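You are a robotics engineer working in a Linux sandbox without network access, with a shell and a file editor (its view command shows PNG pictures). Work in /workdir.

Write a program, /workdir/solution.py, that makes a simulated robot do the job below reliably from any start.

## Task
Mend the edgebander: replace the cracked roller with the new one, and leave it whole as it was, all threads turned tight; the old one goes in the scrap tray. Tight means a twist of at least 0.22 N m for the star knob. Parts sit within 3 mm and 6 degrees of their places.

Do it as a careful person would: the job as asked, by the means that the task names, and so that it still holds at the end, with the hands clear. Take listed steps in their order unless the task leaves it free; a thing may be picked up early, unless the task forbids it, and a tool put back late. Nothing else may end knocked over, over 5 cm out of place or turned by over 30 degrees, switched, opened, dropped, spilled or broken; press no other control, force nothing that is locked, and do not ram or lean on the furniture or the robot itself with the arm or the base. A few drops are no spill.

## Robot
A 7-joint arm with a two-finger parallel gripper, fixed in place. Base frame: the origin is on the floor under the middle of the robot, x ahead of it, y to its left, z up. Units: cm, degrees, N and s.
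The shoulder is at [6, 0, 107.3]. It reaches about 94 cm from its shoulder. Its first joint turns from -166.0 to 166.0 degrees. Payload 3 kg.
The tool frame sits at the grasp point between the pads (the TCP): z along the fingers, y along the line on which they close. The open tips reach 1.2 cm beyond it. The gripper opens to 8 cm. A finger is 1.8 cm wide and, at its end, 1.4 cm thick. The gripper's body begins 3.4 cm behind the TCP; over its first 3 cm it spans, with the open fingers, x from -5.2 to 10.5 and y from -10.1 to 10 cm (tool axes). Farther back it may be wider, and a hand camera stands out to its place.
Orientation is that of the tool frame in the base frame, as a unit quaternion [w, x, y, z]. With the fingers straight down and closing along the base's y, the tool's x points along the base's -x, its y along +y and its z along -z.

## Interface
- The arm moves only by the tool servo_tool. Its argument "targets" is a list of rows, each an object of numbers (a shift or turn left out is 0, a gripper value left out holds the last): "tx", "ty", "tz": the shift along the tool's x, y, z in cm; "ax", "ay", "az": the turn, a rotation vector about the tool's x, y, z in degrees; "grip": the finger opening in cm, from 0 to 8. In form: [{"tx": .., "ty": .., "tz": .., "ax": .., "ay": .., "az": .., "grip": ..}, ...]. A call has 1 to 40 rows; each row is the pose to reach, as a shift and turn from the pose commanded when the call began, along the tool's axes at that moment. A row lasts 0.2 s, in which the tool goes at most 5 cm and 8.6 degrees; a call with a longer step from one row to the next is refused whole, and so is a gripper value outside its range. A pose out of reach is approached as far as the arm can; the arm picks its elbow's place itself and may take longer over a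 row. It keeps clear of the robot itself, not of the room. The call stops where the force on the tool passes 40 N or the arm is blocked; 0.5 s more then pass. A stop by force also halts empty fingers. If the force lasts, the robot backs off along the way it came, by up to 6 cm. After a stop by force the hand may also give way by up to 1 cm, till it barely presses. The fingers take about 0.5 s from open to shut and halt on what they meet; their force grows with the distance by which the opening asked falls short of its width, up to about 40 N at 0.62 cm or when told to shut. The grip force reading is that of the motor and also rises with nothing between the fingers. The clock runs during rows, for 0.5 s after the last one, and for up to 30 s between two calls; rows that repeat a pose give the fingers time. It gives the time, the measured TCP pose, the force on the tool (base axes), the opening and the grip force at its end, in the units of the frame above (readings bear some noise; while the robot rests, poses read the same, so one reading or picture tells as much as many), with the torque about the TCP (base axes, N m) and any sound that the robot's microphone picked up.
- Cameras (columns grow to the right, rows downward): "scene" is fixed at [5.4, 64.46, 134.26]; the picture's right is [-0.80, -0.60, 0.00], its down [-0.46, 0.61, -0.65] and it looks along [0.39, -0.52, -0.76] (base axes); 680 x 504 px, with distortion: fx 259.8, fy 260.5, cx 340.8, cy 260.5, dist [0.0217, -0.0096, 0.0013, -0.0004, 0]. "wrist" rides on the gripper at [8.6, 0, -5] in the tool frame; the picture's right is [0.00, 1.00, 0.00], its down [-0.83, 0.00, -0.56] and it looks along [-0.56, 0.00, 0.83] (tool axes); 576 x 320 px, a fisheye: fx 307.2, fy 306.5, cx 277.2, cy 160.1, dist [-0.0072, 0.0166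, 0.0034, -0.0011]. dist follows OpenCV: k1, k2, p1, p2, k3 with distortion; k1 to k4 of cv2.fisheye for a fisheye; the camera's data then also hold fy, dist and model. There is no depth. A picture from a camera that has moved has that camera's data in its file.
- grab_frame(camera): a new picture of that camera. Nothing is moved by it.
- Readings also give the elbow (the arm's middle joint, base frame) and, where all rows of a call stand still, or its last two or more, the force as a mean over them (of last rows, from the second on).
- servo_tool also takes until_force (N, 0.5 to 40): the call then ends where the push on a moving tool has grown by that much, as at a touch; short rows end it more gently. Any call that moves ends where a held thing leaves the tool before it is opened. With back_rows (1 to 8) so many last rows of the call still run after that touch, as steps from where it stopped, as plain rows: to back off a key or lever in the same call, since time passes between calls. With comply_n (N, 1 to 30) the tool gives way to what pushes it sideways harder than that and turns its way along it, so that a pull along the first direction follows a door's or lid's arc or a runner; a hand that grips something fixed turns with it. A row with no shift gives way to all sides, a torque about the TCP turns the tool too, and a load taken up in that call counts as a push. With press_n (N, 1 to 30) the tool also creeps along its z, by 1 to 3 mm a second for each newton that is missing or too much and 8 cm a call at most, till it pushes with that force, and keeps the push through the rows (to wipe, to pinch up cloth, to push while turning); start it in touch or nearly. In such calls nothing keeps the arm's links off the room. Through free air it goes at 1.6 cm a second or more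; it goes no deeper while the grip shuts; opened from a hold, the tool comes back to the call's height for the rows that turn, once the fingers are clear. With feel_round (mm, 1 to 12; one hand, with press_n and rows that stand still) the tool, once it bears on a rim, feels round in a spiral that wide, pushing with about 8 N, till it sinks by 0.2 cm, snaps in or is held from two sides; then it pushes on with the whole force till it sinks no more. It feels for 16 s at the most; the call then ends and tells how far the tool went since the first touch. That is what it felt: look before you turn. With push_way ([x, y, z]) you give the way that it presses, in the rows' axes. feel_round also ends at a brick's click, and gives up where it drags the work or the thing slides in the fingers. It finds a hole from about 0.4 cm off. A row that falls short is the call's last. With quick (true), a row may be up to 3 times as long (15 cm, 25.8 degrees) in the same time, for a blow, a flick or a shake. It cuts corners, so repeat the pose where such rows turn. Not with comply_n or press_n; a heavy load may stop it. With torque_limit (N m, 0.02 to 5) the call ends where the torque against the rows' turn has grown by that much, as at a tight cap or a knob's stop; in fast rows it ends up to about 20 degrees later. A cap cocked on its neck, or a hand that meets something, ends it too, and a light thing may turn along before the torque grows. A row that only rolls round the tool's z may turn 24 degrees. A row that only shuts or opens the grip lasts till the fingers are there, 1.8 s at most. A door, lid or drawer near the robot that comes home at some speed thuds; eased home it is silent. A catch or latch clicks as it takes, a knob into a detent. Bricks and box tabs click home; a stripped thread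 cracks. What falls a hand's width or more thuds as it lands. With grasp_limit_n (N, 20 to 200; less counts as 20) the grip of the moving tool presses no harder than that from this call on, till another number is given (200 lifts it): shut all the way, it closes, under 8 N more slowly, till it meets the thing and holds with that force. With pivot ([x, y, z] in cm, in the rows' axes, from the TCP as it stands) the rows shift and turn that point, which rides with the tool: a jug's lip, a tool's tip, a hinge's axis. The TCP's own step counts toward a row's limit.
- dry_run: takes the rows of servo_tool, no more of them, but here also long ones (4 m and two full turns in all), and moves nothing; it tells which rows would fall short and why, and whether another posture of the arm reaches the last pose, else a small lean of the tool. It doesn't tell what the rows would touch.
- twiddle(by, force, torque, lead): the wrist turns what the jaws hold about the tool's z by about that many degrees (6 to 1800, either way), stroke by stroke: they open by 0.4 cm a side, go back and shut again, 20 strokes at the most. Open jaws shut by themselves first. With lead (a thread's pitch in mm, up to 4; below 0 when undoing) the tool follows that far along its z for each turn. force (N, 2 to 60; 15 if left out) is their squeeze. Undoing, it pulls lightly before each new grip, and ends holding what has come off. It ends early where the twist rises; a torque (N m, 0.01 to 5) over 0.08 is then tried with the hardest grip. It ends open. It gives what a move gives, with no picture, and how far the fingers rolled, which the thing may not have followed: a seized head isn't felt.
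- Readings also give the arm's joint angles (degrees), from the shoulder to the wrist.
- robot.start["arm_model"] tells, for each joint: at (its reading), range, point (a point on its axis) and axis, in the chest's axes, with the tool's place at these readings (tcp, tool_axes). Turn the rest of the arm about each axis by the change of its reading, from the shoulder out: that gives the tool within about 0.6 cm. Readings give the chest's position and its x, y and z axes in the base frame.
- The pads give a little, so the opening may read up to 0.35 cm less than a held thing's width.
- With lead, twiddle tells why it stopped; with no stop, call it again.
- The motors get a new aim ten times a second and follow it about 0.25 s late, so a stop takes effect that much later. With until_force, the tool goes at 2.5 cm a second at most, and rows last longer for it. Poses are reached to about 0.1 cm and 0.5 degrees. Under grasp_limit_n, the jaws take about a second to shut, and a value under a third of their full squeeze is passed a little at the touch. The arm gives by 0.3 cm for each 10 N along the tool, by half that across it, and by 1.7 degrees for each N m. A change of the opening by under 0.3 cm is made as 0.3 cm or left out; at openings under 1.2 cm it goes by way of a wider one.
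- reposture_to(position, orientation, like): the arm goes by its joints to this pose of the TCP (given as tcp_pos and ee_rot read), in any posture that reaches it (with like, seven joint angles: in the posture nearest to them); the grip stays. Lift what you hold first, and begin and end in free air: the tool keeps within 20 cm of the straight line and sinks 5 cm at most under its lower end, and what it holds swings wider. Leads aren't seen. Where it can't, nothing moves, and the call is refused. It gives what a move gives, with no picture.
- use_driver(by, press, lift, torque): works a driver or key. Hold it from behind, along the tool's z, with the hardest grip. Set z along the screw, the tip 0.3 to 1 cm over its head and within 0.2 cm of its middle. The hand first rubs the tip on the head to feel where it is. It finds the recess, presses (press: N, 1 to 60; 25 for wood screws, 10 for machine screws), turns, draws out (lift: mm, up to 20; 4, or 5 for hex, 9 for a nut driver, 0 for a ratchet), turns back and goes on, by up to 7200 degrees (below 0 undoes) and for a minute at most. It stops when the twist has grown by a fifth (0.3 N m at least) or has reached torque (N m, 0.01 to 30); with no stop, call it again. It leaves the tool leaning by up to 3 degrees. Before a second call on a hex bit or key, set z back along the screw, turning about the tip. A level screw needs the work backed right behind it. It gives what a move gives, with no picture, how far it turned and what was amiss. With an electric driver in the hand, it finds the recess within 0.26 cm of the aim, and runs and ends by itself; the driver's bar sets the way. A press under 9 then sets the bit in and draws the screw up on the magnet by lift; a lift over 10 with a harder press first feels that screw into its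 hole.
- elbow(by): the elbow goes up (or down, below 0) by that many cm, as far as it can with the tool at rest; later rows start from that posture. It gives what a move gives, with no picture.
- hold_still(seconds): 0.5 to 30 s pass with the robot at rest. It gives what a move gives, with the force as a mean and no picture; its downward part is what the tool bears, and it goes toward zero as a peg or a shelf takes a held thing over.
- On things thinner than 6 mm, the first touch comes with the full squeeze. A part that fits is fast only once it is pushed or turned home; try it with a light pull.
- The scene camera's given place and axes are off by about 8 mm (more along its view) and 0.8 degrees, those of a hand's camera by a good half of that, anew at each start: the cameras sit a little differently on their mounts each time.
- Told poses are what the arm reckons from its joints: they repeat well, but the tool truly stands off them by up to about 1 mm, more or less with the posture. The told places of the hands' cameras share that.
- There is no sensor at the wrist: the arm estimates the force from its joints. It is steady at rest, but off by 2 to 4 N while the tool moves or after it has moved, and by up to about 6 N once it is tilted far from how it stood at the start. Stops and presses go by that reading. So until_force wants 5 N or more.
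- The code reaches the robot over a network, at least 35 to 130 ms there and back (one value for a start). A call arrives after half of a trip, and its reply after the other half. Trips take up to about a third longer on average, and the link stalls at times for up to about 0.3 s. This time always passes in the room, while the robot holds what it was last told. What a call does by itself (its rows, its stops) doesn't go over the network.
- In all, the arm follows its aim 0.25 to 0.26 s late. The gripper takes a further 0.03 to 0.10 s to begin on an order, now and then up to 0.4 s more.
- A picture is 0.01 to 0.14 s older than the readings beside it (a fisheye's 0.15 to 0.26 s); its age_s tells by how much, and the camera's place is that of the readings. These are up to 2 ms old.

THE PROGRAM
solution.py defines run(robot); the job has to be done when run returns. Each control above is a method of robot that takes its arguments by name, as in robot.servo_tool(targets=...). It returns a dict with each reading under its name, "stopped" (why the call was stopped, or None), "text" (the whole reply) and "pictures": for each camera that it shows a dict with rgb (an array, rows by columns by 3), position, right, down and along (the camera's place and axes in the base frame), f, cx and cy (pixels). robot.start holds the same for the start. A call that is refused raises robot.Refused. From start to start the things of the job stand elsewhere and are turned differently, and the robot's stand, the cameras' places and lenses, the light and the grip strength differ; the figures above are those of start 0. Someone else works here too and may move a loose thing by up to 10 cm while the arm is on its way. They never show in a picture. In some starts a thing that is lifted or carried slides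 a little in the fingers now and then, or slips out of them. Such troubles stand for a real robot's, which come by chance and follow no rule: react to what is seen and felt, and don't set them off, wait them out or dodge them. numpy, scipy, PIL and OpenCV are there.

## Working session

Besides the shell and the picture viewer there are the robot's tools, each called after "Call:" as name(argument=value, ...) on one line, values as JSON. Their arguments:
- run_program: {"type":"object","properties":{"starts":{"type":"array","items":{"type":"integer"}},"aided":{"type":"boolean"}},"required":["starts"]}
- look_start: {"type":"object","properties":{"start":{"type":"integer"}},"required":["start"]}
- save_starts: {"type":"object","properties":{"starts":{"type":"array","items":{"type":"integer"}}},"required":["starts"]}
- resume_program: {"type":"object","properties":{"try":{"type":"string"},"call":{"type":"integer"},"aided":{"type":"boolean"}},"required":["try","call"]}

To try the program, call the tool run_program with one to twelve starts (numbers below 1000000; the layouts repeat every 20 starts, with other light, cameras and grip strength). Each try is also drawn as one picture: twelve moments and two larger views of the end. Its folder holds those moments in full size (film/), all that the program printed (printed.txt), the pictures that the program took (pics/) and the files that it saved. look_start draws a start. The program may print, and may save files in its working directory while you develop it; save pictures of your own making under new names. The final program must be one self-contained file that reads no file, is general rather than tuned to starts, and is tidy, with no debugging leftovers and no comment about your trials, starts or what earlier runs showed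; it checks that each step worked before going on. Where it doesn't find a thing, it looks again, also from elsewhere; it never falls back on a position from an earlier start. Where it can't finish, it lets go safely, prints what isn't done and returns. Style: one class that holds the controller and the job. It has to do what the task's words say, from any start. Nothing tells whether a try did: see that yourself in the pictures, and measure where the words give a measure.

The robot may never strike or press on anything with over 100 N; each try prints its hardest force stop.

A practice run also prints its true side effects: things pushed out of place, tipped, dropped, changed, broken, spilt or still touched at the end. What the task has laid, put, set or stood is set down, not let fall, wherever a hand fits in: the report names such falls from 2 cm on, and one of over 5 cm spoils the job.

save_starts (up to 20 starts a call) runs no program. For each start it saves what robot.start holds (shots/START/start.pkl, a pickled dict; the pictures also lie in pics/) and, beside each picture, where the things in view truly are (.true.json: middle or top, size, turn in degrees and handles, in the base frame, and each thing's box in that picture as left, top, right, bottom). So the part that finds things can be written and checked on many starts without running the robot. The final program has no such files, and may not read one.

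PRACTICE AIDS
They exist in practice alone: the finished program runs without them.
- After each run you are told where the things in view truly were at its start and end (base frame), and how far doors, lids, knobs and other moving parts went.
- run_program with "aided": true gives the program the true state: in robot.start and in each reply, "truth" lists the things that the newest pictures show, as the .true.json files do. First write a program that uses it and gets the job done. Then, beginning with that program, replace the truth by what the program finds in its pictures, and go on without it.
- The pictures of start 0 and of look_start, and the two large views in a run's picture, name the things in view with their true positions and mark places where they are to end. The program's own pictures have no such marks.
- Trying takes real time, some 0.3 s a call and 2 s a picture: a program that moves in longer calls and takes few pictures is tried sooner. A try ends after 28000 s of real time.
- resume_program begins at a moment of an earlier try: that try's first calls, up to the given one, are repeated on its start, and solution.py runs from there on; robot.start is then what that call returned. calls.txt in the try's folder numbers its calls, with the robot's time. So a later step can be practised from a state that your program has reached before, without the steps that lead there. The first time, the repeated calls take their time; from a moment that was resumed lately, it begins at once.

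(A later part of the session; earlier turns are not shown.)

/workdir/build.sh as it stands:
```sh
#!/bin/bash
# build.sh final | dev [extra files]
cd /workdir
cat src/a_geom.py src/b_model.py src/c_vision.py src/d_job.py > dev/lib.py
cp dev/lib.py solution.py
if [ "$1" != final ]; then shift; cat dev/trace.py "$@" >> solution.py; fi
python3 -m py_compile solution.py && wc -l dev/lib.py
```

```bash
cd /workdir; sed -n 330,800p src/d_job.py
```

```text
        if match < 0.45:
            raise Setback(f"the {self.held} sits askew in the fingers")
        self.hold = inverse(self.tool) @ place

    # ------------------------------------------------------------ handling

    def grasps(self, name, place):
        """Ways to take a thing with the jaws closing level, as (cost, pose of the tool)."""
        thing, axis, front = THINGS[name], place[:3, 2], yaw_of(self.machine)
        lying = name != BAR and abs(axis[2]) < 0.99
        if name == BAR:
            yaws = [(yaw_of(place) + turn, 0) for turn in (0, 180)]
        elif lying:
            yaws = [(np.degrees(np.arctan2(axis[1], axis[0])) + turn, 0) for turn in (0, 180)]
        elif name == KNOB:
            yaws = [(yaw_of(place) + turn, 0.0 if turn % 60 else 0.25) for turn in range(0, 360, 30)]
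            yaws += [(front + turn, 1.0) for turn in range(0, 360, 90)]
        else:
            yaws = [(front + turn, 0) for turn in range(0, 360, 15)]
        offsets = (0, -2, 2, -3.2, 3.2) if name == BAR else (0,)
        for (yaw, cost), pitch, offset in product(yaws, (0, -15, 15, -30, 30, 40, 50), offsets):
            tool = level(*carry(place, (offset, 0, 0)), yaw) @ pitched(pitch) @ DOWN
            if lying:
                tool[:3, 3] += 0.3 * UP + axis * (0.25 if name == KNOB else -1.4 * tool[:3, 2] @ axis)
            else:
                tool[2, 3] += thing.grip * abs(axis[2]) ** 2 + min(abs(pitch), 30) / 120
            askew = lean_of(name, inverse(tool @ DOWN) @ place) + 8 * abs(offset)
            to_rear = max(-tool[:3, 2] @ self.machine[:3, 0], 0)
            failures = sum(apart(tool, other) < 1 and np.linalg.norm(turn_of(inverse(other) @ tool)) < 10
                           for other in self.failed_grasps)
            yield cost + abs(wrap(yaw - front)) / 300 + askew / 30 + 0.3 * (askew > 3) + to_rear + failures, tool

    def plan_grasp(self, name, place):
        """The grasp that suits best and leaves the hand room: its worth, the tool in the thing's frame, the opening."""
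        best, width = (-np.inf, None, None), THINGS[name].width
        for cost, tool in sorted(self.grasps(name, place), key=lambda grasp: grasp[0]):
            for spare in (2.0, 1.0):
                if 0.5 - cost > best[0]:
                    room = min(self.room(raised(tool, 0.3), width + gap, name) for gap in (spare, 0))
                    worth = min(room, 0.5) - cost - (2 - spare) / 10
                    if room > 0.2 and worth > best[0] and self.reaches(tool):
                        best = (worth, inverse(place) @ tool, width + spare)
        return best

    def draw_clear(self, name):
        """Draw a thing that the fingers cannot get round towards the open, with their shut tips on its top."""
        shapes, place, solids = THINGS[name].shapes, self.places[name], self.solids(name)
        heights = carry(place, rim_points(shapes))[:, 2]
        foot, top = (np.append(place[:2, 3], z) for z in (heights.min(), heights.max()))

        def promise(shift):
            free = min(clearance(raised(pose(share * shift) @ place, 0.4), shapes, solids) for share in (0.5, 1))
            borne = distance_to(solids, foot + 1.3 * shift) < 0.4
            worth = self.plan_grasp(name, pose(shift) @ place)[0] if free > 0.1 else -np.inf
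            return max(worth, -6) + 5 * min(free, 0.2) + 2 * borne

        def room(tool):
            return min(self.room(pose(share * shift) @ tool, 0, name) for share in (0, 1))

        front = yaw_of(self.machine)
        shifts = [level(yaw=front + turn)[:3, 0] * way for turn in range(0, 360, 45) for way in (1.8, 3.5)]
        shift = max(shifts, key=promise)
        tools = [level(*top, front + turn) @ pitched(pitch) @ DOWN @ level(z=-TIP)
                 for pitch in (0, 15, -15, 30, 45) for turn in (0, 30, -30, 60, -60, 90, -90)]
        tool = next((tool for tool in tools if room(tool) > 0.3 and self.reaches(tool)), None)
        if tool is None:
            raise Setback(f"the fingers have no room at the {name}")
        self.travel(raised(tool, 1.5), 0.0)
        if self.feel(-3):
            self.move(pose(shift) @ self.tool, 1.5, press_n=8, push_way=(-self.tool[2, :3]).tolist())
        self.go(raised(self.tool, 3), 5)

    def turn_knob(self, by, torque):
        """Turn the knob on its thread with the fingers around it; gives the robot's report."""
        if self.held:
            self.places[KNOB], self.held = self.held_place, None
        self.shut(KNOB)
        self.work(self.robot.twiddle, by=by, lead=float(np.sign(by) * THREAD_PITCH_MM), torque=torque)
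        return self.reading["text"]

    def take_knob(self):
        """Grip the knob again after turning it."""
        self.shut(KNOB)
        self.held = KNOB
        del self.places[KNOB]

    def knob_is_fast(self):
        """Try the gripped knob with a light pull; if it is loose, it comes along."""
        gripped = self.tool
        fast = self.feel(0.7, 7)
        if fast:
            self.go(gripped, 1.0)
        return fast

    def grip(self, name, grasp, opening):
        """Go down to a thing, looking at it on the way, and close the jaws on it."""
        loose = self.spindle_lift(name, self.places[name]) is None
        self.failed_grasps.append(self.places[name] @ grasp)
        self.travel(raised(self.places[name] @ grasp, 5.5), opening)
        for height, speed in ((2.5, 2.5), (0, 1.5)):
            if not self.still_there(name, self.look(), 0.45) and loose:
                raise Setback(f"the {name} is no longer where it was")
            self.go(raised(self.places[name] @ grasp, height), speed, until_force=8)
        self.settle(self.places[name] @ grasp)
        self.shut(name)
        self.failed_grasps.pop()
        self.held, self.hold = name, inverse(self.tool) @ self.places.pop(name)
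        self.hold[1, 3] = 0
        if name != KNOB and tilt_of(DOWN @ self.hold) > 90:
            self.hold = self.hold @ pose(turn=(180, 0, 0))

    def pick(self, name):
        """Find a thing, take it, unscrew it if need be and lift it free."""
        lift = self.spindle_lift(name, self.find(name))
        _, grasp, opening = self.plan_grasp(name, self.places[name])
        if grasp is None:
            self.draw_clear(name)
            raise Setback(f"the {name} lay too close to something")
        self.grip(name, grasp, opening)
        if name == KNOB and lift is not None and (lift < 0.3 or self.knob_is_fast()):
            if not any("come off" in self.turn_knob(-1080, UNDOING_NM) for _ in range(6)):
                raise Setback("the star knob does not come off")
            self.take_knob()
        way = 1.0 if lift is None else entry_of(name) + 1.0 - self.spindle_height()
        if not self.move(raised(self.tool, way), 2.5, until_force=15):
            self.release()
            raise Setback(f"the {name} is stuck")

    def spindle_height(self):
        """How far the held part is above its seat."""
        return self.held_place[2, 3] - self.machine[2, 3] - THINGS[self.held].seat[2, 3]

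    def pick_square(self, name):
        """Pick a part so that it hangs upright in the upright hand, standing it up first if need be."""
        for _ in range(5):
            self.pick(name)
            if lean_of(name, DOWN @ self.hold) < 3 and abs(self.hold[0, 3]) < 1:
                return
            self.park()
        raise Setback(f"the {name} does not stand up")

    def release(self):
        """Open the jaws a little and draw back upwards."""
        self.places[self.held] = self.held_place
        self.open(self.reading["opening"] + 1.2)
        self.go(raised(self.tool, 3), 5)

    def set_down(self, place):
        """Lower the held thing onto its place, let go of it and draw back."""
        name = self.held
        self.travel(raised(place, 1.5) @ inverse(self.hold))
        if not self.feel(-2.3):
            raise Setback(f"the {name} found nothing to stand on")
        self.release()
        self.places[name][2, 3] = place[2, 3]

    def set_down_here(self):
        if any(self.feel(-6, speed=1.0) for _ in range(4)):
            self.release()

    def park(self):
        """Set the held thing down on the plate, as upright as it goes, where it and the hand have most room."""
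        thing, solids = THINGS[self.held], self.solids()
        axis = DOWN[:3, :3] @ self.hold[:3, 2]
        upright = wrap(-np.degrees(np.arctan2(axis[0], axis[2])) - 10, 360 if self.held == KNOB else 180) + 10
        choices = []
        for pitch in {float(np.clip(upright, -limit, limit)) for limit in (15, 30, 40, 50)}:
            for yaw in (0, 20, -20) if abs(pitch) < 20 else (0, 45, -45, 90, -90, 135):
                turned = level(yaw=yaw_of(self.machine) + yaw) @ pitched(pitch) @ DOWN @ self.hold
                turned[:3, 3] = 0
                lean = lean_of(self.held, turned)
                foot = thing.half if lean < 8 else -carry(turned, rim_points(thing.shapes))[:, 2].min()
                for x, y in PARKING:
                    place = pose(carry(self.machine, (x, y, foot))) @ turned
                    tool = place @ inverse(self.hold)
                    gap = min(self.room(raised(tool, 0.3), thing.width + 1.4),
                              clearance(raised(place, 0.5), thing.shapes, solids))
                    alone = min(apart(place, other) for other in [self.machine, *self.places.values()])
                    to_rear = max(-tool[:3, 2] @ self.machine[:3, 0], 0)
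                    worth = 10 * min(gap, 0.45) + min(alone, 9) / 10 - lean / 20 - abs(yaw) / 200 - 3 * to_rear
                    choices.append((worth, place))
        for _, place in sorted(choices, key=lambda choice: -choice[0]):
            if self.reaches(raised(place, -0.8) @ inverse(self.hold)):
                return self.set_down(place)
        raise Setback(f"there is no place for the {self.held}")

    def facing(self, place):
        """A place for the held thing, turned as its shape allows to bring the camera to the machine's front."""
        turn = wrap(yaw_of(self.machine) - heading_of(place @ inverse(self.hold)))
        return spun(place, turn - (wrap(turn, 180) if self.held == BAR else 0))

    def feel_round(self):
        self.rows(np.zeros((2, 6)), press_n=10, feel_round=4)

    def thread_onto_spindle(self):
        """Bring the held part over the spindle, aim by a picture of both and get the stud into its hole."""
        entry = entry_of(self.held)
        seat = self.facing(self.machine @ THINGS[self.held].seat)
        self.travel(raised(seat, entry + 1.7) @ inverse(self.hold))
        view = self.look()
        self.measure_hold(view)
        machine, _, match = fit_outlines([view], self.machine, self.machine_outlines(),
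                                         [0.1, 0.1, 0, 0, 0, 0], (6, 4, 3))
        if match > 0.4:
            seat = machine @ inverse(self.machine) @ seat
        self.settle(raised(seat, entry + 0.6) @ inverse(self.hold))
        if self.feel(-1.4, 7, 0.5) and self.spindle_height() > entry - 0.15:
            self.feel_round()

    # ------------------------------------------------------------ the steps

    def take_off(self, name):
        """Take a part off the spindle and park it on the plate."""
        self.pick(name)
        self.park()
        if self.spindle_lift(name, self.find(name)) is not None:
            raise Setback(f"the {name} is still on the spindle")

    def scrap_old_roller(self):
        """Stand the cracked roller in the tray, unless it is seen to be there."""
        for _ in range(3):
            self.find(TRAY)
            if self.in_tray(self.find(OLD)[:3, 3]) and self.places[OLD][2, 3] < self.places[TRAY][2, 3] + 1.7:
                return
            self.pick_square(OLD)
            place = self.facing(raised(self.places[TRAY], TRAY_FLOOR + THINGS[OLD].half))
            short_of_it = pose(10 * unit((self.held_place - place)[:3, 3] * (1, 1, 0))) @ raised(place, 3.6)
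            self.travel(self.lifted_clear(short_of_it @ inverse(self.hold)))
            self.travel(raised(place, 3.6) @ inverse(self.hold))
            if not self.still_there(TRAY, self.look(), 0.25):
                raise Setback("the scrap tray is no longer where it was")
            self.set_down(place)
        raise Setback("the cracked roller is not in the scrap tray")

    def seated(self, name):
        """Look whether a part is in its seat."""
        lift = self.spindle_lift(name, self.find(name))
        return lift is not None and abs(lift) < 0.3

    def fit(self, name):
        """Slide the roller or the bar down the spindle till it bears, unless it is seen to be there."""
        if self.seated(name):
            return
        self.pick_square(name)
        self.thread_onto_spindle()
        for _ in range(5):
            before = self.spindle_height()
            self.feel(-before - 0.3, 8, 1.0)
            if self.spindle_height() < 0.7:
                break
            if before - self.spindle_height() < 0.15:
                self.feel_round()
        else:
            raise Setback(f"the {name} does not go down the spindle")
        self.release()
        if not self.seated(name):
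            raise Setback(f"the {name} is not in its seat")

    def fasten_knob(self):
        """Start the knob on its thread, try it with a pull and turn it tight."""
        self.pick_square(KNOB)
        self.thread_onto_spindle()
        self.turn_knob(360, TIGHT_NM)
        self.take_knob()
        if not self.knob_is_fast():
            raise Setback("the star knob has not caught the thread")
        tight = any("rose to the torque" in self.turn_knob(1080, TIGHT_NM) for _ in range(5))
        self.places[KNOB] = self.machine @ THINGS[KNOB].seat
        if not (self.seated(KNOB) and tight):
            raise Setback("the star knob is not tight in its seat")

    def attempt(self, label, step, *arguments):
        """Run a step; True if it worked."""
        try:
            step(*arguments)
        except (Setback, self.robot.Refused, ValueError) as trouble:
            print(f"Setback in the step '{label}': {trouble}.")
            return False
        return True

    def draw_back(self):
        """Take the empty hand up, with the jaws wider if they catch on something."""
        clear = self.lifted_clear(raised(self.tool, 2))
        if not self.move(clear, 2.5, until_force=15):
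            self.open(self.reading["opening"] + 1.5)
            self.go(clear, 2.5, until_force=15)

    def let_go(self):
        """Set down what is held, on the plate or else where it is, and take the empty hand up."""
        for way_out in (self.park, self.set_down_here, self.release):
            if self.held:
                self.attempt("let go", way_out)
        self.attempt("draw back", self.draw_back)

    def mend(self):
        steps = [("find the edgebander", self.survey),
                 ("find the new roller", self.find, NEW),
                 ("find the scrap tray", self.find, TRAY),
                 ("take off the star knob", self.take_off, KNOB),
                 ("take off the bridge bar", self.take_off, BAR),
                 ("put the cracked roller in the scrap tray", self.scrap_old_roller),
                 ("fit the new roller", self.fit, NEW),
                 ("fit the bridge bar", self.fit, BAR),
                 ("screw the star knob tight", self.fasten_knob),
                 ("see that the cracked roller is still in the tray", self.scrap_old_roller)]
        for index, step in enumerate(steps):
            for _ in range(ATTEMPTS):
                if self.attempt(*step):
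                    break
                self.let_go()
            else:
                print("Not done: " + "; ".join(label for label, *_ in steps[index:]) + ".")
                return
        self.let_go()
        print("The edgebander is mended.")


def run(robot):
    Mender(robot).mend()
```

```bash
cd /workdir; ./build.sh final; md5sum solution.py; tail -5 solution.py; grep -n "open(\|pickle\|import" solution.py | head -30; cp solution.py dev/final_v4.py
```

```text
1160 dev/lib.py
4c2a408b40239ea1c793026c1a61f489  solution.py
        print("The edgebander is mended.")


def run(robot):
    Mender(robot).mend()
7:from contextlib import suppress
8:from itertools import product
9:from types import SimpleNamespace
11:import cv2
12:import numpy as np
13:from scipy.optimize import least_squares
14:from scipy.spatial.transform import Rotation
552:            self.open(THINGS[name].width)   # the jaws may have closed on the spindle instead
592:    def open(self, opening):
604:            self.open(before)
653:            self.open(opening)
730:        self.open(0)
986:        self.open(self.reading["opening"] + 1.2)
1126:            self.open(self.reading["opening"] + 1.5)
```

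Call:
run_program(starts=[236,237,238,239,240,241,242,243,244,245,246,247])

```text
start 236: the program ran to its end; ended at 688 s after 226 calls; force stops 0; side effects: none; picture: runs/030_start236/film.png
truly, at the start (base frame, cm): roller middle [27.8, 32.5, 76.1], turned -41.0 degrees; bridge bar middle [43.9, 35.4, 81.6], turned -45.0 degrees; star knob middle [42.1, 33.7, 83.2], turned -45.0 degrees; cracked roller middle [42.1, 33.7, 78.9], turned -45.0 degrees; scrap top [16.5, 58.9, 74.4], turned 145.0 degrees; scrap tray middle [16.5, 58.9, 75.4], turned 145.0 degrees
truly, at the end (base frame, cm): roller middle [42.1, 33.7, 78.9], turned -26.0 degrees; bridge bar middle [43.9, 35.4, 81.6], turned -45.0 degrees; star knob middle [42.1, 33.7, 83.2], turned 75.0 degrees; cracked roller middle [16.5, 59.0, 76.5], turned -45.0 degrees; scrap top [16.5, 58.9, 74.4], turned 145.0 degrees; scrap tray middle [16.5, 58.9, 75.4], turned 145.0 degrees; edgebander leaflet middle [48.3, 64.8, 87.3], turned -57.0 degrees
The edgebander is mended.

start 237: the program ran to its end; ended at 679 s after 223 calls; force stops 0; side effects: none; picture: runs/030_start237/film.png
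truly, at the start (base frame, cm): roller middle [16.9, 44.4, 76.1], turned -51.0 degrees; bridge bar middle [43.9, 35.4, 81.6], turned -45.0 degrees; star knob middle [42.1, 33.7, 83.2], turned -45.0 degrees; cracked roller middle [42.1, 33.7, 78.9], turned -45.0 degrees; scrap top [14.1, 62.2, 74.4], turned -45.0 degrees; scrap tray middle [14.1, 62.2, 75.4], turned -45.0 degrees
truly, at the end (base frame, cm): roller middle [42.1, 33.7, 78.9], turned -51.0 degrees; bridge bar middle [44.0, 35.4, 81.6], turned -45.0 degrees; star knob middle [42.1, 33.7, 83.2], turned 135.0 degrees; cracked roller middle [14.1, 62.3, 76.5], turned -45.0 degrees; scrap top [14.1, 62.2, 74.4], turned -45.0 degrees; scrap tray middle [14.1, 62.2, 75.4], turned -45.0 degrees; edgebander leaflet middle [49.8, 71.5, 87.3], turned -36.0 degrees
The edgebander is mended.

start 238: the program ran to its end; ended at 817 s after 335 calls; force stops 0; side effects: none; picture: runs/030_start238/film.png
truly, at the start (base frame, cm): roller middle [39.1, 34.6, 76.1], turned -54.0 degrees; bridge bar middle [54.5, 39.0, 81.6], turned -45.0 degrees; star knob middle [52.8, 37.2, 83.2], turned -45.0 degrees; cracked roller middle [52.8, 37.2, 78.9], turned -45.0 degrees; scrap top [24.7, 65.8, 74.4], turned -45.0 degrees
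truly, at the end (base frame, cm): roller middle [52.7, 37.2, 78.9], turned -59.0 degrees; bridge bar middle [54.6, 39.0, 81.6], turned -45.0 degrees; star knob middle [52.8, 37.2, 83.2], turned 73.0 degrees; cracked roller middle [24.7, 65.8, 76.5], turned 105.0 degrees; scrap top [24.8, 65.8, 74.4], turned -45.0 degrees; scrap tray middle [24.8, 65.8, 75.4], turned -45.0 degrees; edgebander leaflet middle [60.0, 68.8, 87.3], turned -54.0 degrees
Setback in the step 'put the cracked roller in the scrap tray': the cracked roller slipped out of the fingers.
Setback in the step 'fit the new roller': the new roller is no longer where it was.
Setback in the step 'fit the bridge bar': the bridge bar slipped out of the fingers.
The edgebander is mended.

start 239: the program ran to its end; ended at 697 s after 225 calls; force stops 0; side effects: none; picture: runs/030_start239/film.png
truly, at the start (base frame, cm): roller middle [16.3, 44.8, 76.1], turned -88.0 degrees; bridge bar middle [40.4, 39.0, 81.6], turned -45.0 degrees; star knob middle [38.6, 37.2, 83.2], turned -45.0 degrees; cracked roller middle [38.6, 37.2, 78.9], turned -45.0 degrees; scrap top [20.9, 58.3, 74.4], turned -172.0 degrees; screw foot middle [48.3, 17.5, 75.6], turned -45.0 degrees; screw foot middle [54.3, 23.5, 75.6], turned -45.0 degrees; screw foot middle [60.3, 29.5, 75.6], turned -45.0 degrees; leg socket middle [54.2, 11.5, 75.7], turned -51.0 degrees; leg socket middle [60.2, 17.6, 75.7], turned -47.0 degrees; screw foot middle [66.3, 35.5, 75.6], turned -45.0 degrees; leg socket middle [66.2, 23.6, 75.7], turned -43.0 degrees
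truly, at the end (base frame, cm): roller middle [38.6, 37.2, 78.9], turned -88.0 degrees; bridge bar middle [40.3, 39.0, 81.6], turned -45.0 degrees; star knob middle [38.6, 37.2, 83.2], turned 134.0 degrees; cracked roller middle [20.9, 58.3, 76.5], turned -45.0 degrees; scrap top [20.9, 58.3, 74.4], turned -172.0 degrees; scrap tray middle [20.9, 58.3, 75.4], turned -172.0 degrees; edgebander leaflet middle [44.7, 69.3, 87.3], turned -37.0 degrees
The edgebander is mended.

start 240: the program ran to its end; ended at 758 s after 289 calls; force stops 0; side effects: none; picture: runs/030_start240/film.png
truly, at the start (base frame, cm): roller middle [14.7, 56.3, 76.1], turned -36.0 degrees; bridge bar middle [40.4, 46.0, 81.6], turned -45.0 degrees; star knob middle [38.6, 44.3, 83.2], turned -45.0 degrees; cracked roller middle [38.6, 44.3, 78.9], turned -45.0 degrees; scrap top [21.0, 65.1, 74.4], turned 125.0 degrees; scrap tray middle [21.0, 65.1, 75.4], turned 125.0 degrees
truly, at the end (base frame, cm): roller middle [38.6, 44.3, 78.9], turned -30.0 degrees; bridge bar middle [40.4, 46.0, 81.6], turned -45.0 degrees; star knob middle [38.6, 44.3, 83.2], turned 71.0 degrees; cracked roller middle [21.0, 65.1, 76.5], turned -45.0 degrees; scrap top [21.0, 65.2, 74.4], turned 125.0 degrees; scrap tray middle [21.0, 65.2, 75.4], turned 125.0 degrees; edgebander leaflet middle [48.4, 73.8, 87.3], turned -27.0 degrees
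Setback in the step 'take off the bridge bar': the bridge bar slipped out of the fingers.
Setback in the step 'fit the new roller': the new roller is no longer where it was.
Setback in the step 'fit the new roller': the new roller slipped out of the fingers.
The edgebander is mended.

start 241: the program ran to its end; ended at 700 s after 230 calls; force stops 1, the hardest at 40 N; side effects: none; picture: runs/030_start241/film.png
truly, at the start (base frame, cm): roller middle [12.5, 42.8, 76.1], turned -105.0 degrees; bridge bar middle [36.8, 35.4, 81.6], turned -45.0 degrees; star knob middle [35.1, 33.7, 83.2], turned -45.0 degrees; cracked roller middle [35.1, 33.7, 78.9], turned -45.0 degrees; scrap top [7.0, 62.2, 74.4], turned -45.0 degrees; scrap tray middle [7.0, 62.2, 75.4], turned -45.0 degrees
truly, at the end (base frame, cm): roller middle [35.0, 33.7, 78.9], turned -90.0 degrees; bridge bar middle [36.8, 35.4, 81.6], turned -45.0 degrees; star knob middle [35.1, 33.7, 83.2], turned 132.0 degrees; cracked roller middle [7.0, 62.2, 76.5], turned -45.0 degrees; scrap top [7.0, 62.2, 74.4], turned -45.0 degrees; scrap tray middle [7.0, 62.2, 75.4], turned -45.0 degrees; edgebander leaflet middle [37.1, 76.5, 87.3], turned -35.0 degrees
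The edgebander is mended.

start 242: the program ran to its end; ended at 749 s after 262 calls; force stops 0; side effects: none; picture: runs/030_start242/film.png
truly, at the start (base frame, cm): roller middle [26.0, 51.9, 76.1], turned 153.0 degrees; bridge bar middle [47.4, 39.0, 81.6], turned -45.0 degrees; star knob middle [45.7, 37.2, 83.2], turned -45.0 degrees; cracked roller middle [45.7, 37.2, 78.9], turned -45.0 degrees; scrap top [17.7, 65.8, 74.4], turned -45.0 degrees; scrap tray middle [17.7, 65.8, 75.4], turned -45.0 degrees
truly, at the end (base frame, cm): roller middle [45.7, 37.2, 78.9], turned 152.0 degrees; bridge bar middle [47.4, 39.0, 81.6], turned -44.0 degrees; star knob middle [45.7, 37.2, 83.2], turned 49.0 degrees; cracked roller middle [17.7, 65.8, 76.5], turned -45.0 degrees; scrap top [17.7, 65.8, 74.4], turned -45.0 degrees; scrap tray middle [17.7, 65.8, 75.4], turned -45.0 degrees; edgebander leaflet middle [59.1, 61.3, 87.3], turned -56.0 degrees
Setback in the step 'screw the star knob tight': the star knob is no longer where it was.
The edgebander is mended.

start 243: the program ran to its end; ended at 682 s after 227 calls; force stops 0; side effects: none; picture: runs/030_start243/film.png
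truly, at the start (base frame, cm): roller middle [14.6, 43.4, 76.1], turned -104.0 degrees; bridge bar middle [40.4, 39.0, 81.6], turned -45.0 degrees; star knob middle [38.6, 37.2, 83.2], turned -45.0 degrees; cracked roller middle [38.6, 37.2, 78.9], turned -45.0 degrees; scrap top [12.7, 56.7, 74.4], turned -124.0 degrees; scrap tray middle [12.7, 56.7, 75.4], turned -124.0 degrees
truly, at the end (base frame, cm): roller middle [38.6, 37.2, 78.9], turned -104.0 degrees; bridge bar middle [40.4, 38.9, 81.6], turned -45.0 degrees; star knob middle [38.6, 37.2, 83.2], turned 134.0 degrees; cracked roller middle [12.7, 56.8, 76.5], turned -45.0 degrees; scrap top [12.7, 56.7, 74.4], turned -124.0 degrees; scrap tray middle [12.7, 56.7, 75.4], turned -124.0 degrees; edgebander leaflet middle [46.2, 68.6, 87.3], turned -43.0 degrees
The edgebander is mended.

start 244: the program ran to its end; ended at 751 s after 287 calls; force stops 0; side effects: none; picture: runs/030_start244/film.png
truly, at the start (base frame, cm): roller middle [53.2, -29.0, 76.1], turned 127.0 degrees; bridge bar middle [35.4, -43.9, 81.6], turned -135.0 degrees; star knob middle [33.7, -42.1, 83.2], turned -135.0 degrees; cracked roller middle [33.7, -42.1, 78.9], turned -135.0 degrees; scrap top [62.2, -14.1, 74.4], turned -135.0 degrees; screw foot middle [13.9, -51.8, 75.6], turned -135.0 degrees; screw foot middle [19.9, -57.8, 75.6], turned -135.0 degrees; leg socket middle [8.0, -57.8, 75.7], turned -141.0 degrees; screw foot middle [26.0, -63.9, 75.6], turned -135.0 degrees; leg socket middle [14.0, -63.8, 75.7], turned -137.0 degrees; leg socket middle [20.0, -69.8, 75.7], turned -133.0 degrees; screw foot middle [32.0, -69.9, 75.6], turned -135.0 degrees; leg socket middle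 [26.0, -75.8, 75.7], turned -129.0 degrees
truly, at the end (base frame, cm): roller middle [33.7, -42.2, 78.9], turned 127.0 degrees; bridge bar middle [35.4, -43.9, 81.6], turned 45.0 degrees; star knob middle [33.7, -42.1, 83.2], turned 43.0 degrees; cracked roller middle [62.2, -14.2, 76.5], turned -135.0 degrees; scrap top [62.2, -14.1, 74.4], turned -135.0 degrees; scrap tray middle [62.2, -14.1, 75.4], turned -135.0 degrees; edgebander leaflet middle [73.8, -46.5, 87.3], turned -116.0 degrees
Setback in the step 'fit the bridge bar': the bridge bar slipped out of the fingers.
Setback in the step 'fit the bridge bar': the bridge bar slipped out of the fingers.
The edgebander is mended.

start 245: the program ran to its end; ended at 693 s after 230 calls; force stops 0; side effects: none; picture: runs/030_start245/film.png
truly, at the start (base frame, cm): roller middle [24.3, 54.0, 76.1], turned -152.0 degrees; bridge bar middle [47.4, 46.0, 81.6], turned -45.0 degrees; star knob middle [45.7, 44.3, 83.2], turned -45.0 degrees; cracked roller middle [45.7, 44.3, 78.9], turned -45.0 degrees; scrap top [15.9, 63.4, 74.4], turned 171.0 degrees; scrap tray middle [15.9, 63.4, 75.4], turned 171.0 degrees
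truly, at the end (base frame, cm): roller middle [45.7, 44.2, 78.9], turned -122.0 degrees; bridge bar middle [47.5, 46.1, 81.6], turned -45.0 degrees; star knob middle [45.7, 44.3, 83.2], turned 124.0 degrees; cracked roller middle [15.9, 63.6, 76.5], turned -45.0 degrees; scrap top [15.9, 63.4, 74.4], turned 171.0 degrees; scrap tray middle [15.9, 63.4, 75.4], turned 171.0 degrees
The edgebander is mended.

start 246: the program ran to its end; ended at 706 s after 228 calls; force stops 0; side effects: none; picture: runs/030_start246/film.png
truly, at the start (base frame, cm): roller middle [23.1, 58.7, 76.1], turned -168.0 degrees; bridge bar middle [43.9, 42.5, 81.6], turned -45.0 degrees; star knob middle [42.1, 40.7, 83.2], turned -45.0 degrees; cracked roller middle [42.1, 40.7, 78.9], turned -45.0 degrees; scrap top [14.1, 69.3, 74.4], turned -45.0 degrees; screw foot middle [51.8, 21.0, 75.6], turned -45.0 degrees; leg socket middle [57.8, 15.1, 75.7], turned -51.0 degrees; screw foot middle [57.8, 27.0, 75.6], turned -45.0 degrees; leg socket middle [63.8, 21.1, 75.7], turned -47.0 degrees; screw foot middle [63.9, 33.0, 75.6], turned -45.0 degrees; leg socket middle [69.8, 27.1, 75.7], turned -43.0 degrees
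truly, at the end (base frame, cm): roller middle [42.1, 40.7, 78.9], turned -169.0 degrees; bridge bar middle [43.9, 42.4, 81.6], turned -45.0 degrees; star knob middle [42.1, 40.7, 83.2], turned 72.0 degrees; cracked roller middle [14.1, 69.4, 76.5], turned -45.0 degrees; scrap top [14.1, 69.3, 74.4], turned -45.0 degrees; scrap tray middle [14.1, 69.3, 75.4], turned -45.0 degrees; edgebander leaflet middle [36.8, 76.4, 87.3], turned -50.0 degrees
The edgebander is mended.

start 247: the program ran to its end; ended at 708 s after 231 calls; force stops 0; side effects: none; picture: runs/030_start247/film.png
truly, at the start (base frame, cm): roller middle [29.4, 49.8, 76.1], turned -14.0 degrees; bridge bar middle [51.0, 35.4, 81.6], turned -45.0 degrees; star knob middle [49.2, 33.7, 83.2], turned -45.0 degrees; cracked roller middle [49.2, 33.7, 78.9], turned -45.0 degrees; scrap top [21.2, 62.2, 74.4], turned -45.0 degrees
truly, at the end (base frame, cm): roller middle [49.2, 33.7, 78.9], turned -14.0 degrees; bridge bar middle [51.0, 35.4, 81.6], turned -45.0 degrees; star knob middle [49.2, 33.7, 83.2], turned -35.0 degrees; cracked roller middle [21.3, 62.1, 76.5], turned -45.0 degrees; scrap top [21.2, 62.2, 74.4], turned -45.0 degrees; scrap tray middle [21.2, 62.2, 75.4], turned -45.0 degrees; edgebander leaflet middle [55.4, 59.0, 87.3], turned -43.0 degrees
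The edgebander is mended.
```

View /workdir/runs/030_start244/film.png

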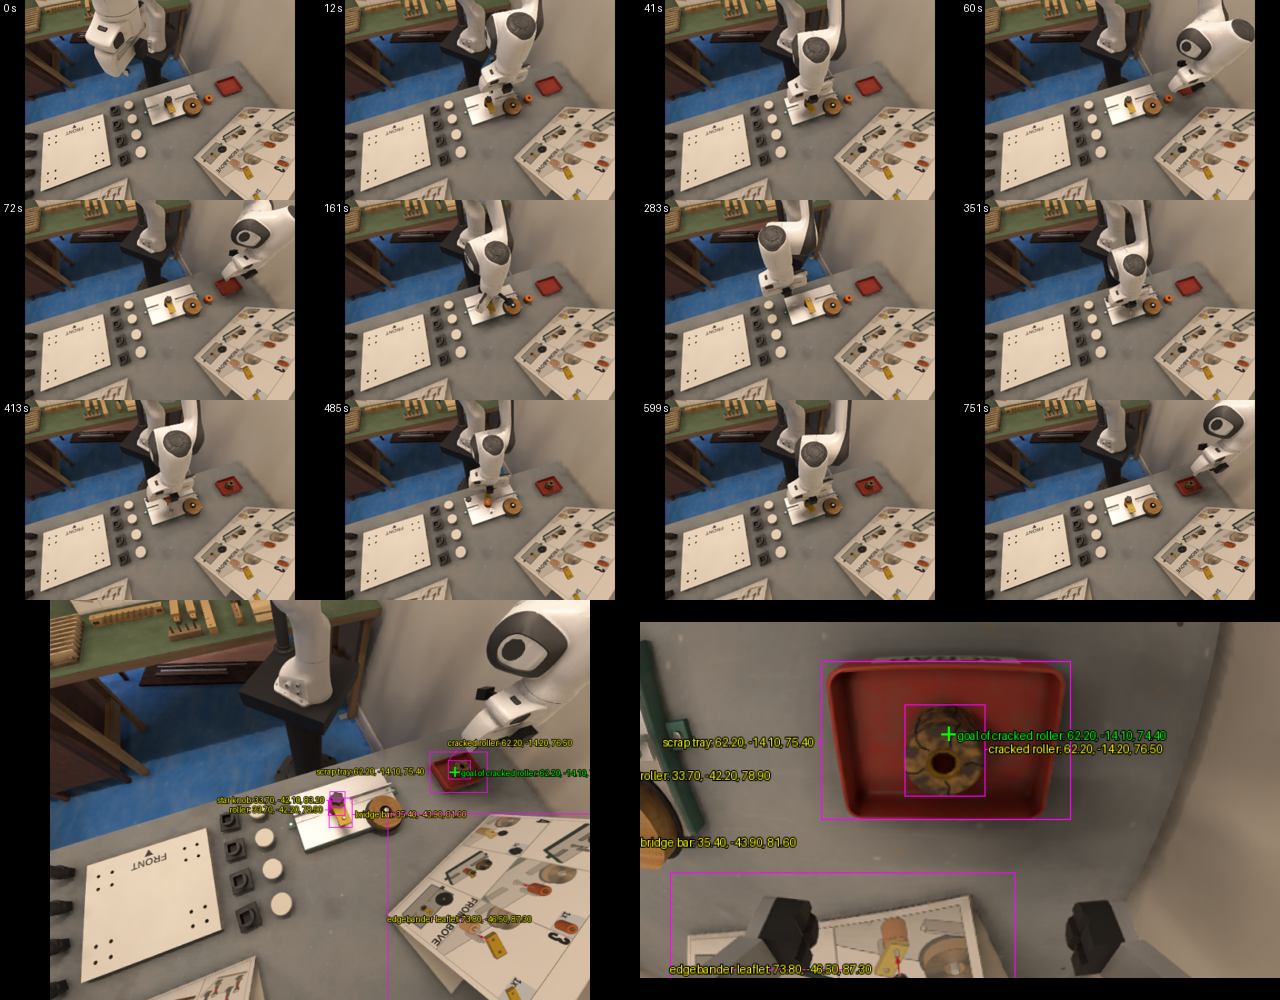

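```bash
cd /workdir; ls runs/030_start244 runs/030_start244/film; ls runs/030_start244/pics | wc -l; grep -n -i "stop\|left the\|thud" runs/030_start244/calls.txt | head -40; echo; grep -n -i "40 N\|force" runs/030_start241/calls.txt | grep -v until_force | head; head -5 runs/030_start241/calls.txt | cut -c1-300
```

```text
runs/030_start244:
calls.txt
film
film.png
pics
printed.txt
solution.py

runs/030_start244/film:
00_0s.png
01_12s.png
02_41s.png
03_60s.png
04_72s.png
05_161s.png
06_283s.png
07_351s.png
08_413s.png
09_485s.png
10_599s.png
11_751s.png
134

1 0.1 s grab_frame
2 3.1 s servo_tool
3 5.1 s servo_tool
4 5.2 s grab_frame
5 7.3 s servo_tool
```

```bash
cd /workdir; ls runs/030_start244/pics | grep png | tr '\n' ' '; cat runs/030_start244/printed.txt; python3 - <<'E'
import cv2,glob,numpy as np
fs=sorted(glob.glob('runs/030_start244/pics/*wrist.png'))
print(len(fs))
sel=fs[-30:-6]
ims=[]
for f in sel:
    im=cv2.resize(cv2.imread(f),(432,240))
    cv2.putText(im,f.split('/')[-1][:3],(4,16),0,0.6,(0,255,0),2)
    ims.append(im)
rows=[np.hstack(ims[i:i+4]) for i in range(0,24,4)]
cv2.imwrite('/tmp/a.png',np.vstack(rows))
E
```

```text
000_scene.png 000_wrist.png 001_scene.png 004_wrist.png 008_wrist.png 012_wrist.png 014_wrist.png 017_wrist.png 019_wrist.png 023_wrist.png 035_wrist.png 036_scene.png 039_wrist.png 042_wrist.png 046_wrist.png 047_scene.png 051_wrist.png 053_wrist.png 057_wrist.png 062_wrist.png 065_wrist.png 094_wrist.png 098_wrist.png 102_wrist.png 104_wrist.png 123_wrist.png 125_wrist.png 127_wrist.png 128_wrist.png 132_wrist.png 134_wrist.png 149_wrist.png 156_wrist.png 157_wrist.png 159_wrist.png 160_wrist.png 164_wrist.png 167_wrist.png 176_wrist.png 187_wrist.png 189_wrist.png 190_wrist.png 196_wrist.png 198_wrist.png 211_wrist.png 213_wrist.png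 216_wrist.png 219_wrist.png 221_wrist.png 223_wrist.png 228_wrist.png 230_wrist.png 242_wrist.png 244_wrist.png 246_wrist.png 249_wrist.png 254_wrist.png 256_wrist.png 265_wrist.png 275_wrist.png 279_wrist.png 283_wrist.png 285_wrist.png 294_wrist.png 315_wrist.png 318_wrist.png 319_wrist.png Setback in the step 'fit the bridge bar': the bridge bar slipped out of the fingers.
Setback in the step 'fit the bridge bar': the bridge bar slipped out of the fingers.
The edgebander is mended.
63
```

View /tmp/a.png

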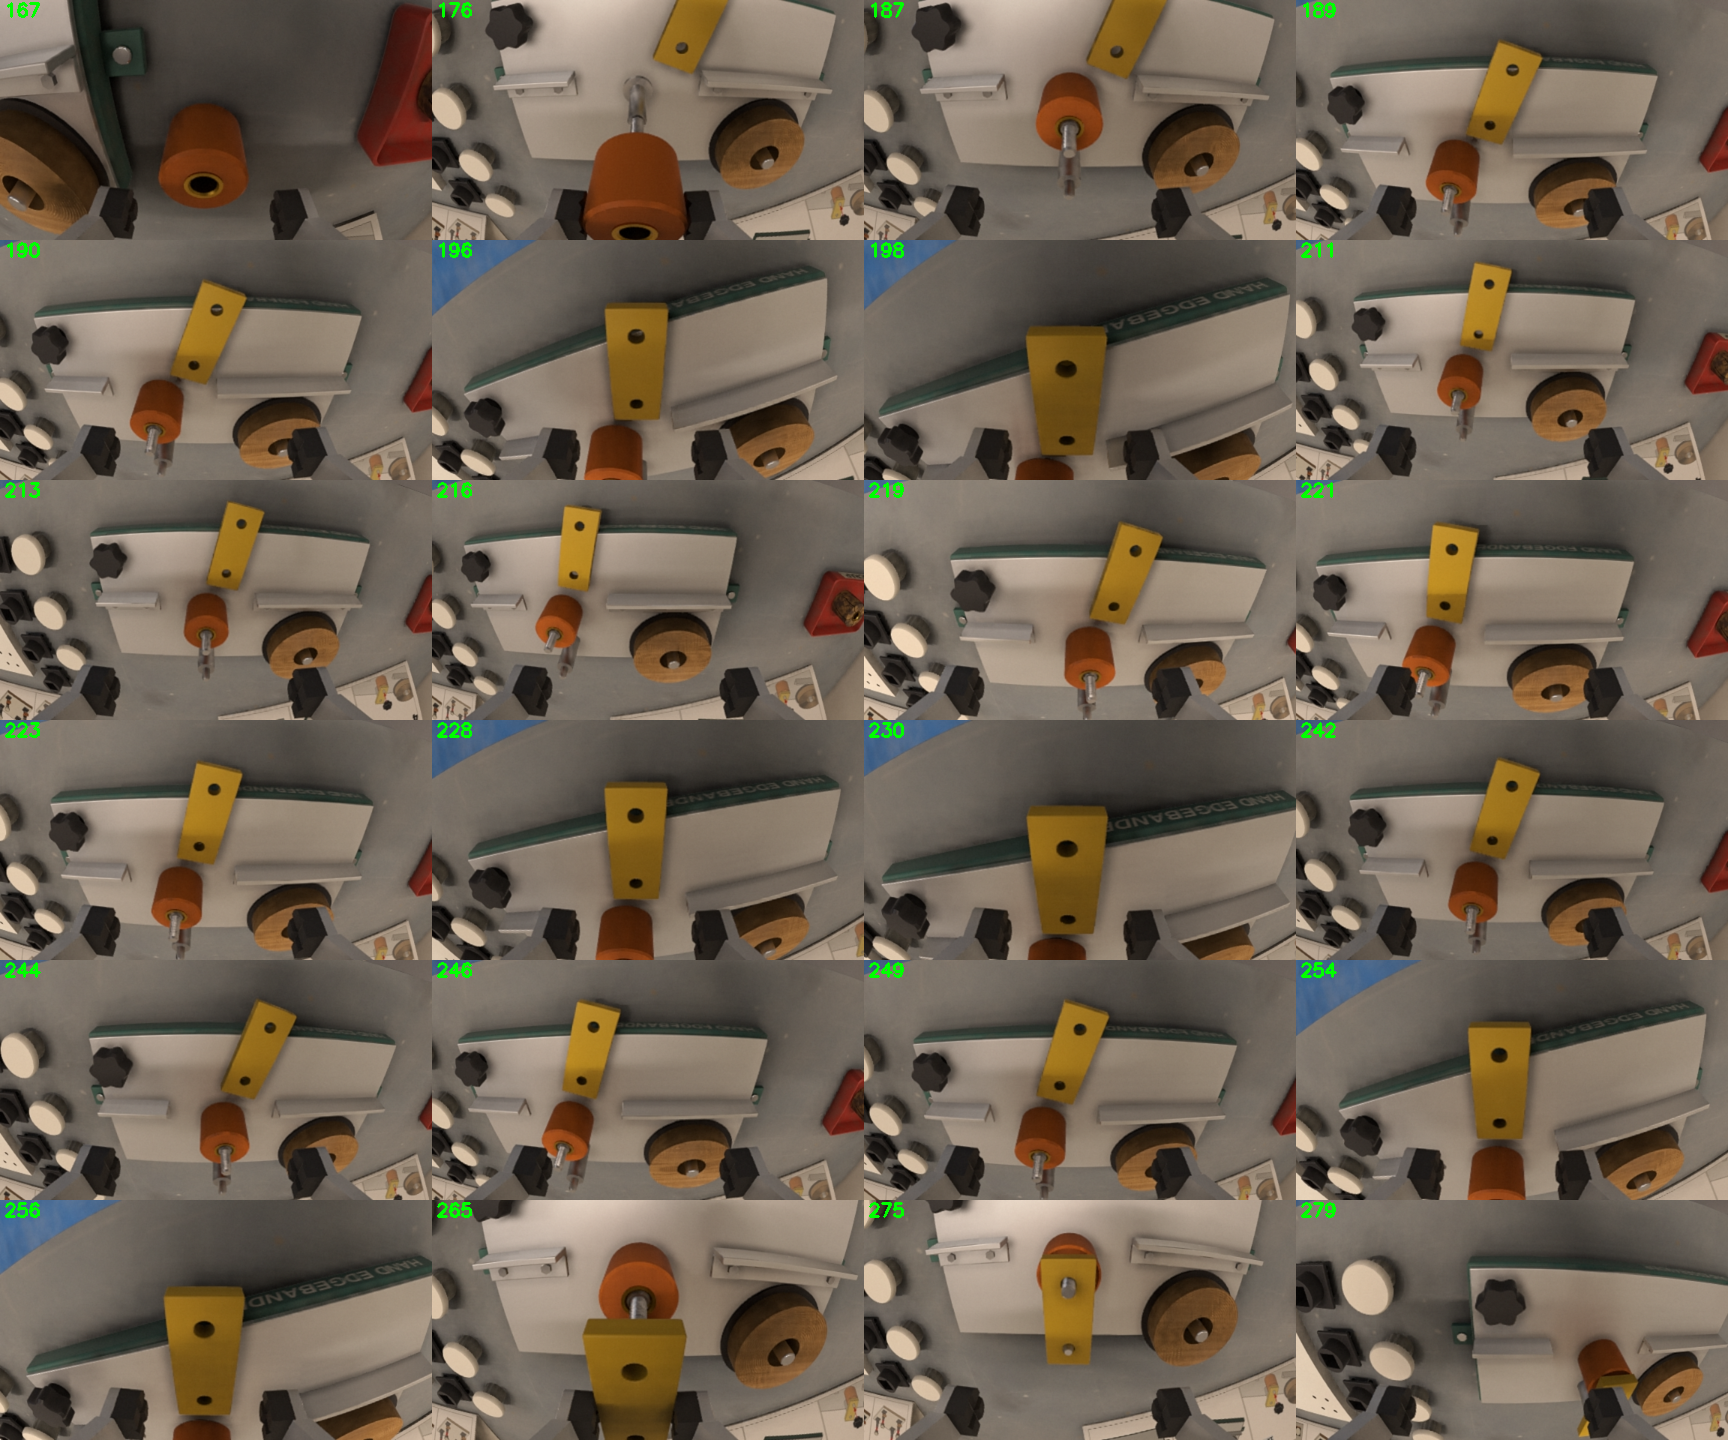

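```bash
cd /workdir; cat > solution.py <<'E'
def run(robot):
    r = robot.grab_frame(camera="wrist")
    for t in r["truth"]:
        if "bar" in str(t.get("name", t)):
            print(t)
E
sed -n '196,212p;228,243p' runs/030_start244/calls.txt
```

```text
196 469.3 s servo_tool
197 469.4 s grab_frame
198 469.6 s dry_run
199 470.6 s servo_tool
200 472.0 s servo_tool
201 474.4 s servo_tool
202 474.5 s grab_frame
203 476.8 s servo_tool
204 476.8 s grab_frame
205 479.5 s servo_tool
206 480.5 s servo_tool
207 482.3 s servo_tool
208 483.6 s servo_tool
209 485.1 s servo_tool
210 486.0 s servo_tool
211 489.4 s servo_tool
212 490.4 s servo_tool
228 506.8 s servo_tool
229 506.8 s grab_frame
230 509.5 s servo_tool
231 510.5 s servo_tool
232 511.4 s servo_tool
233 513.2 s servo_tool
234 514.6 s servo_tool
235 518.5 s servo_tool
236 520.6 s servo_tool
237 520.7 s grab_frame
238 522.2 s servo_tool
239 523.2 s servo_tool
240 524.2 s servo_tool
241 527.9 s servo_tool
242 530.5 s servo_tool
243 531.4 s servo_tool
```

Call:
resume_program(try="030_start244", call=189, aided=true)

```text
start 244: the program ran to its end; ended at 460 s after 1 calls; force stops 0; side effects: none; picture: runs/031_start244/film.png
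truly, at the start (base frame, cm): roller middle [53.2, -29.0, 76.1], turned 127.0 degrees; bridge bar middle [35.4, -43.9, 81.6], turned -135.0 degrees; star knob middle [33.7, -42.1, 83.2], turned -135.0 degrees; cracked roller middle [33.7, -42.1, 78.9], turned -135.0 degrees; scrap top [62.2, -14.1, 74.4], turned -135.0 degrees; screw foot middle [13.9, -51.8, 75.6], turned -135.0 degrees; screw foot middle [19.9, -57.8, 75.6], turned -135.0 degrees; leg socket middle [8.0, -57.8, 75.7], turned -141.0 degrees; screw foot middle [26.0, -63.9, 75.6], turned -135.0 degrees; leg socket middle [14.0, -63.8, 75.7], turned -137.0 degrees; leg socket middle [20.0, -69.8, 75.7], turned -133.0 degrees; screw foot middle [32.0, -69.9, 75.6], turned -135.0 degrees; leg socket middle [26.0, -75.8, 75.7], turned -129.0 degrees
truly, at the end (base frame, cm): roller middle [33.7, -42.2, 78.9], turned 127.0 degrees; bridge bar middle [30.5, -35.6, 76.9], turned 32.0 degrees; star knob middle [22.7, -44.4, 77.5], turned 74.0 degrees; cracked roller middle [62.2, -14.2, 76.5], turned -135.0 degrees; scrap top [62.2, -14.1, 74.4], turned -135.0 degrees; screw foot middle [13.9, -51.8, 75.6], turned -135.0 degrees; screw foot middle [19.9, -57.8, 75.6], turned -135.0 degrees; screw foot middle [26.0, -63.9, 75.6], turned -135.0 degrees; scrap tray middle [62.2, -14.1, 75.4], turned -135.0 degrees; leg socket middle [8.0, -57.8, 75.7], turned -141.0 degrees; screw foot middle [32.0, -69.9, 75.6], turned -135.0 degrees; leg socket middle [14.0, -63.8, 75.7], turned -137.0 degrees; edgebander leaflet middle [73.8, -46.5, 87.3], turned -116.0 degrees; leg socket middle [20.0, -69.8, 75.7], turned -133.0 degrees
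{'name': 'bridge bar', 'centre': [30.5, -35.6, 76.9], 'size': [3.2, 8.2, 1.0], 'yaw': 32.0, 'tilt': 180, 'foot_top_z': [76.4, 77.4]}
```

Call:
resume_program(try="030_start244", call=246, aided=true)

```text
start 244: the program ran to its end; ended at 539 s after 1 calls; force stops 0; side effects: none; picture: runs/032_start244/film.png
truly, at the start (base frame, cm): roller middle [53.2, -29.0, 76.1], turned 127.0 degrees; bridge bar middle [35.4, -43.9, 81.6], turned -135.0 degrees; star knob middle [33.7, -42.1, 83.2], turned -135.0 degrees; cracked roller middle [33.7, -42.1, 78.9], turned -135.0 degrees; scrap top [62.2, -14.1, 74.4], turned -135.0 degrees; screw foot middle [13.9, -51.8, 75.6], turned -135.0 degrees; screw foot middle [19.9, -57.8, 75.6], turned -135.0 degrees; leg socket middle [8.0, -57.8, 75.7], turned -141.0 degrees; screw foot middle [26.0, -63.9, 75.6], turned -135.0 degrees; leg socket middle [14.0, -63.8, 75.7], turned -137.0 degrees; leg socket middle [20.0, -69.8, 75.7], turned -133.0 degrees; screw foot middle [32.0, -69.9, 75.6], turned -135.0 degrees; leg socket middle [26.0, -75.8, 75.7], turned -129.0 degrees
truly, at the end (base frame, cm): roller middle [33.7, -42.2, 78.9], turned 127.0 degrees; bridge bar middle [30.6, -35.5, 76.9], turned 33.0 degrees; star knob middle [22.7, -44.4, 77.5], turned 74.0 degrees; cracked roller middle [62.2, -14.2, 76.5], turned -135.0 degrees; scrap top [62.2, -14.1, 74.4], turned -135.0 degrees; screw foot middle [19.9, -57.8, 75.6], turned -135.0 degrees; screw foot middle [26.0, -63.9, 75.6], turned -135.0 degrees; screw foot middle [13.9, -51.8, 75.6], turned -135.0 degrees; screw foot middle [32.0, -69.9, 75.6], turned -135.0 degrees; leg socket middle [14.0, -63.8, 75.7],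 turned -137.0 degrees; leg socket middle [20.0, -69.8, 75.7], turned -133.0 degrees; leg socket middle [8.0, -57.8, 75.7], turned -141.0 degrees; leg socket middle [26.0, -75.8, 75.7], turned -129.0 degrees; edgebander leaflet middle [73.8, -46.5, 87.3], turned -116.0 degrees; scrap tray middle [62.2, -14.1, 75.4], turned -135.0 degrees
{'name': 'bridge bar', 'centre': [30.6, -35.5, 76.9], 'size': [3.2, 8.2, 1.0], 'yaw': 33.0, 'tilt': 180, 'foot_top_z': [76.4, 77.4]}
```

```bash
cd /workdir; cp dev/final_v4.py solution.py; python3 - <<'E'
import cv2,glob,numpy as np
fs=sorted(glob.glob('runs/030_start244/pics/*wrist.png'))
sel=[f for f in fs if 90<=int(f.split('/')[-1][:3])<=150]
ims=[]
for f in sel[:12]:
    im=cv2.imread(f)
    cv2.putText(im,f.split('/')[-1][:3],(4,16),0,0.6,(0,255,0),2)
    ims.append(im)
while len(ims)%3: ims.append(ims[0]*0)
rows=[np.hstack(ims[i:i+3]) for i in range(0,len(ims),3)]
cv2.imwrite('/tmp/a.png',np.vstack(rows))
E
sed -n '100,135p' runs/030_start244/calls.txt; cat runs/030_start244/pics/123_wrist.json | head -30
```

```text
100 330.0 s servo_tool
101 330.9 s servo_tool
102 332.5 s servo_tool
103 332.6 s grab_frame
104 336.4 s servo_tool
105 336.5 s grab_frame
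106 340.7 s servo_tool
107 340.8 s grab_frame
108 341.0 s grab_frame
109 341.2 s dry_run
110 342.2 s servo_tool
111 343.6 s servo_tool
112 343.6 s grab_frame
113 346.0 s servo_tool
114 346.0 s grab_frame
115 348.7 s servo_tool
116 349.7 s servo_tool
117 350.6 s servo_tool
118 351.6 s servo_tool
119 353.4 s servo_tool
120 357.1 s servo_tool
121 358.4 s servo_tool
122 363.6 s servo_tool
123 367.2 s servo_tool
124 368.3 s servo_tool
125 370.7 s servo_tool
126 371.6 s servo_tool
127 371.7 s grab_frame
128 373.5 s servo_tool
129 376.4 s servo_tool
130 377.2 s servo_tool
131 378.6 s servo_tool
132 381.9 s servo_tool
133 382.9 s servo_tool
134 382.9 s grab_frame
135 383.2 s grab_frame
{"position": [26.15, -28.95, 92.79], "right": [0.7102, 0.7041, -0.0032], "down": [0.582, -0.5845, 0.5654], "along": [0.3961, -0.4034, -0.8249], "f": 307.2, "cx": 277.2, "cy": 160.1, "fy": 306.5, "dist": [-0.0072, 0.0166, 0.0034, -0.0011], "model": "fisheye", "age_s": 0.162}
```

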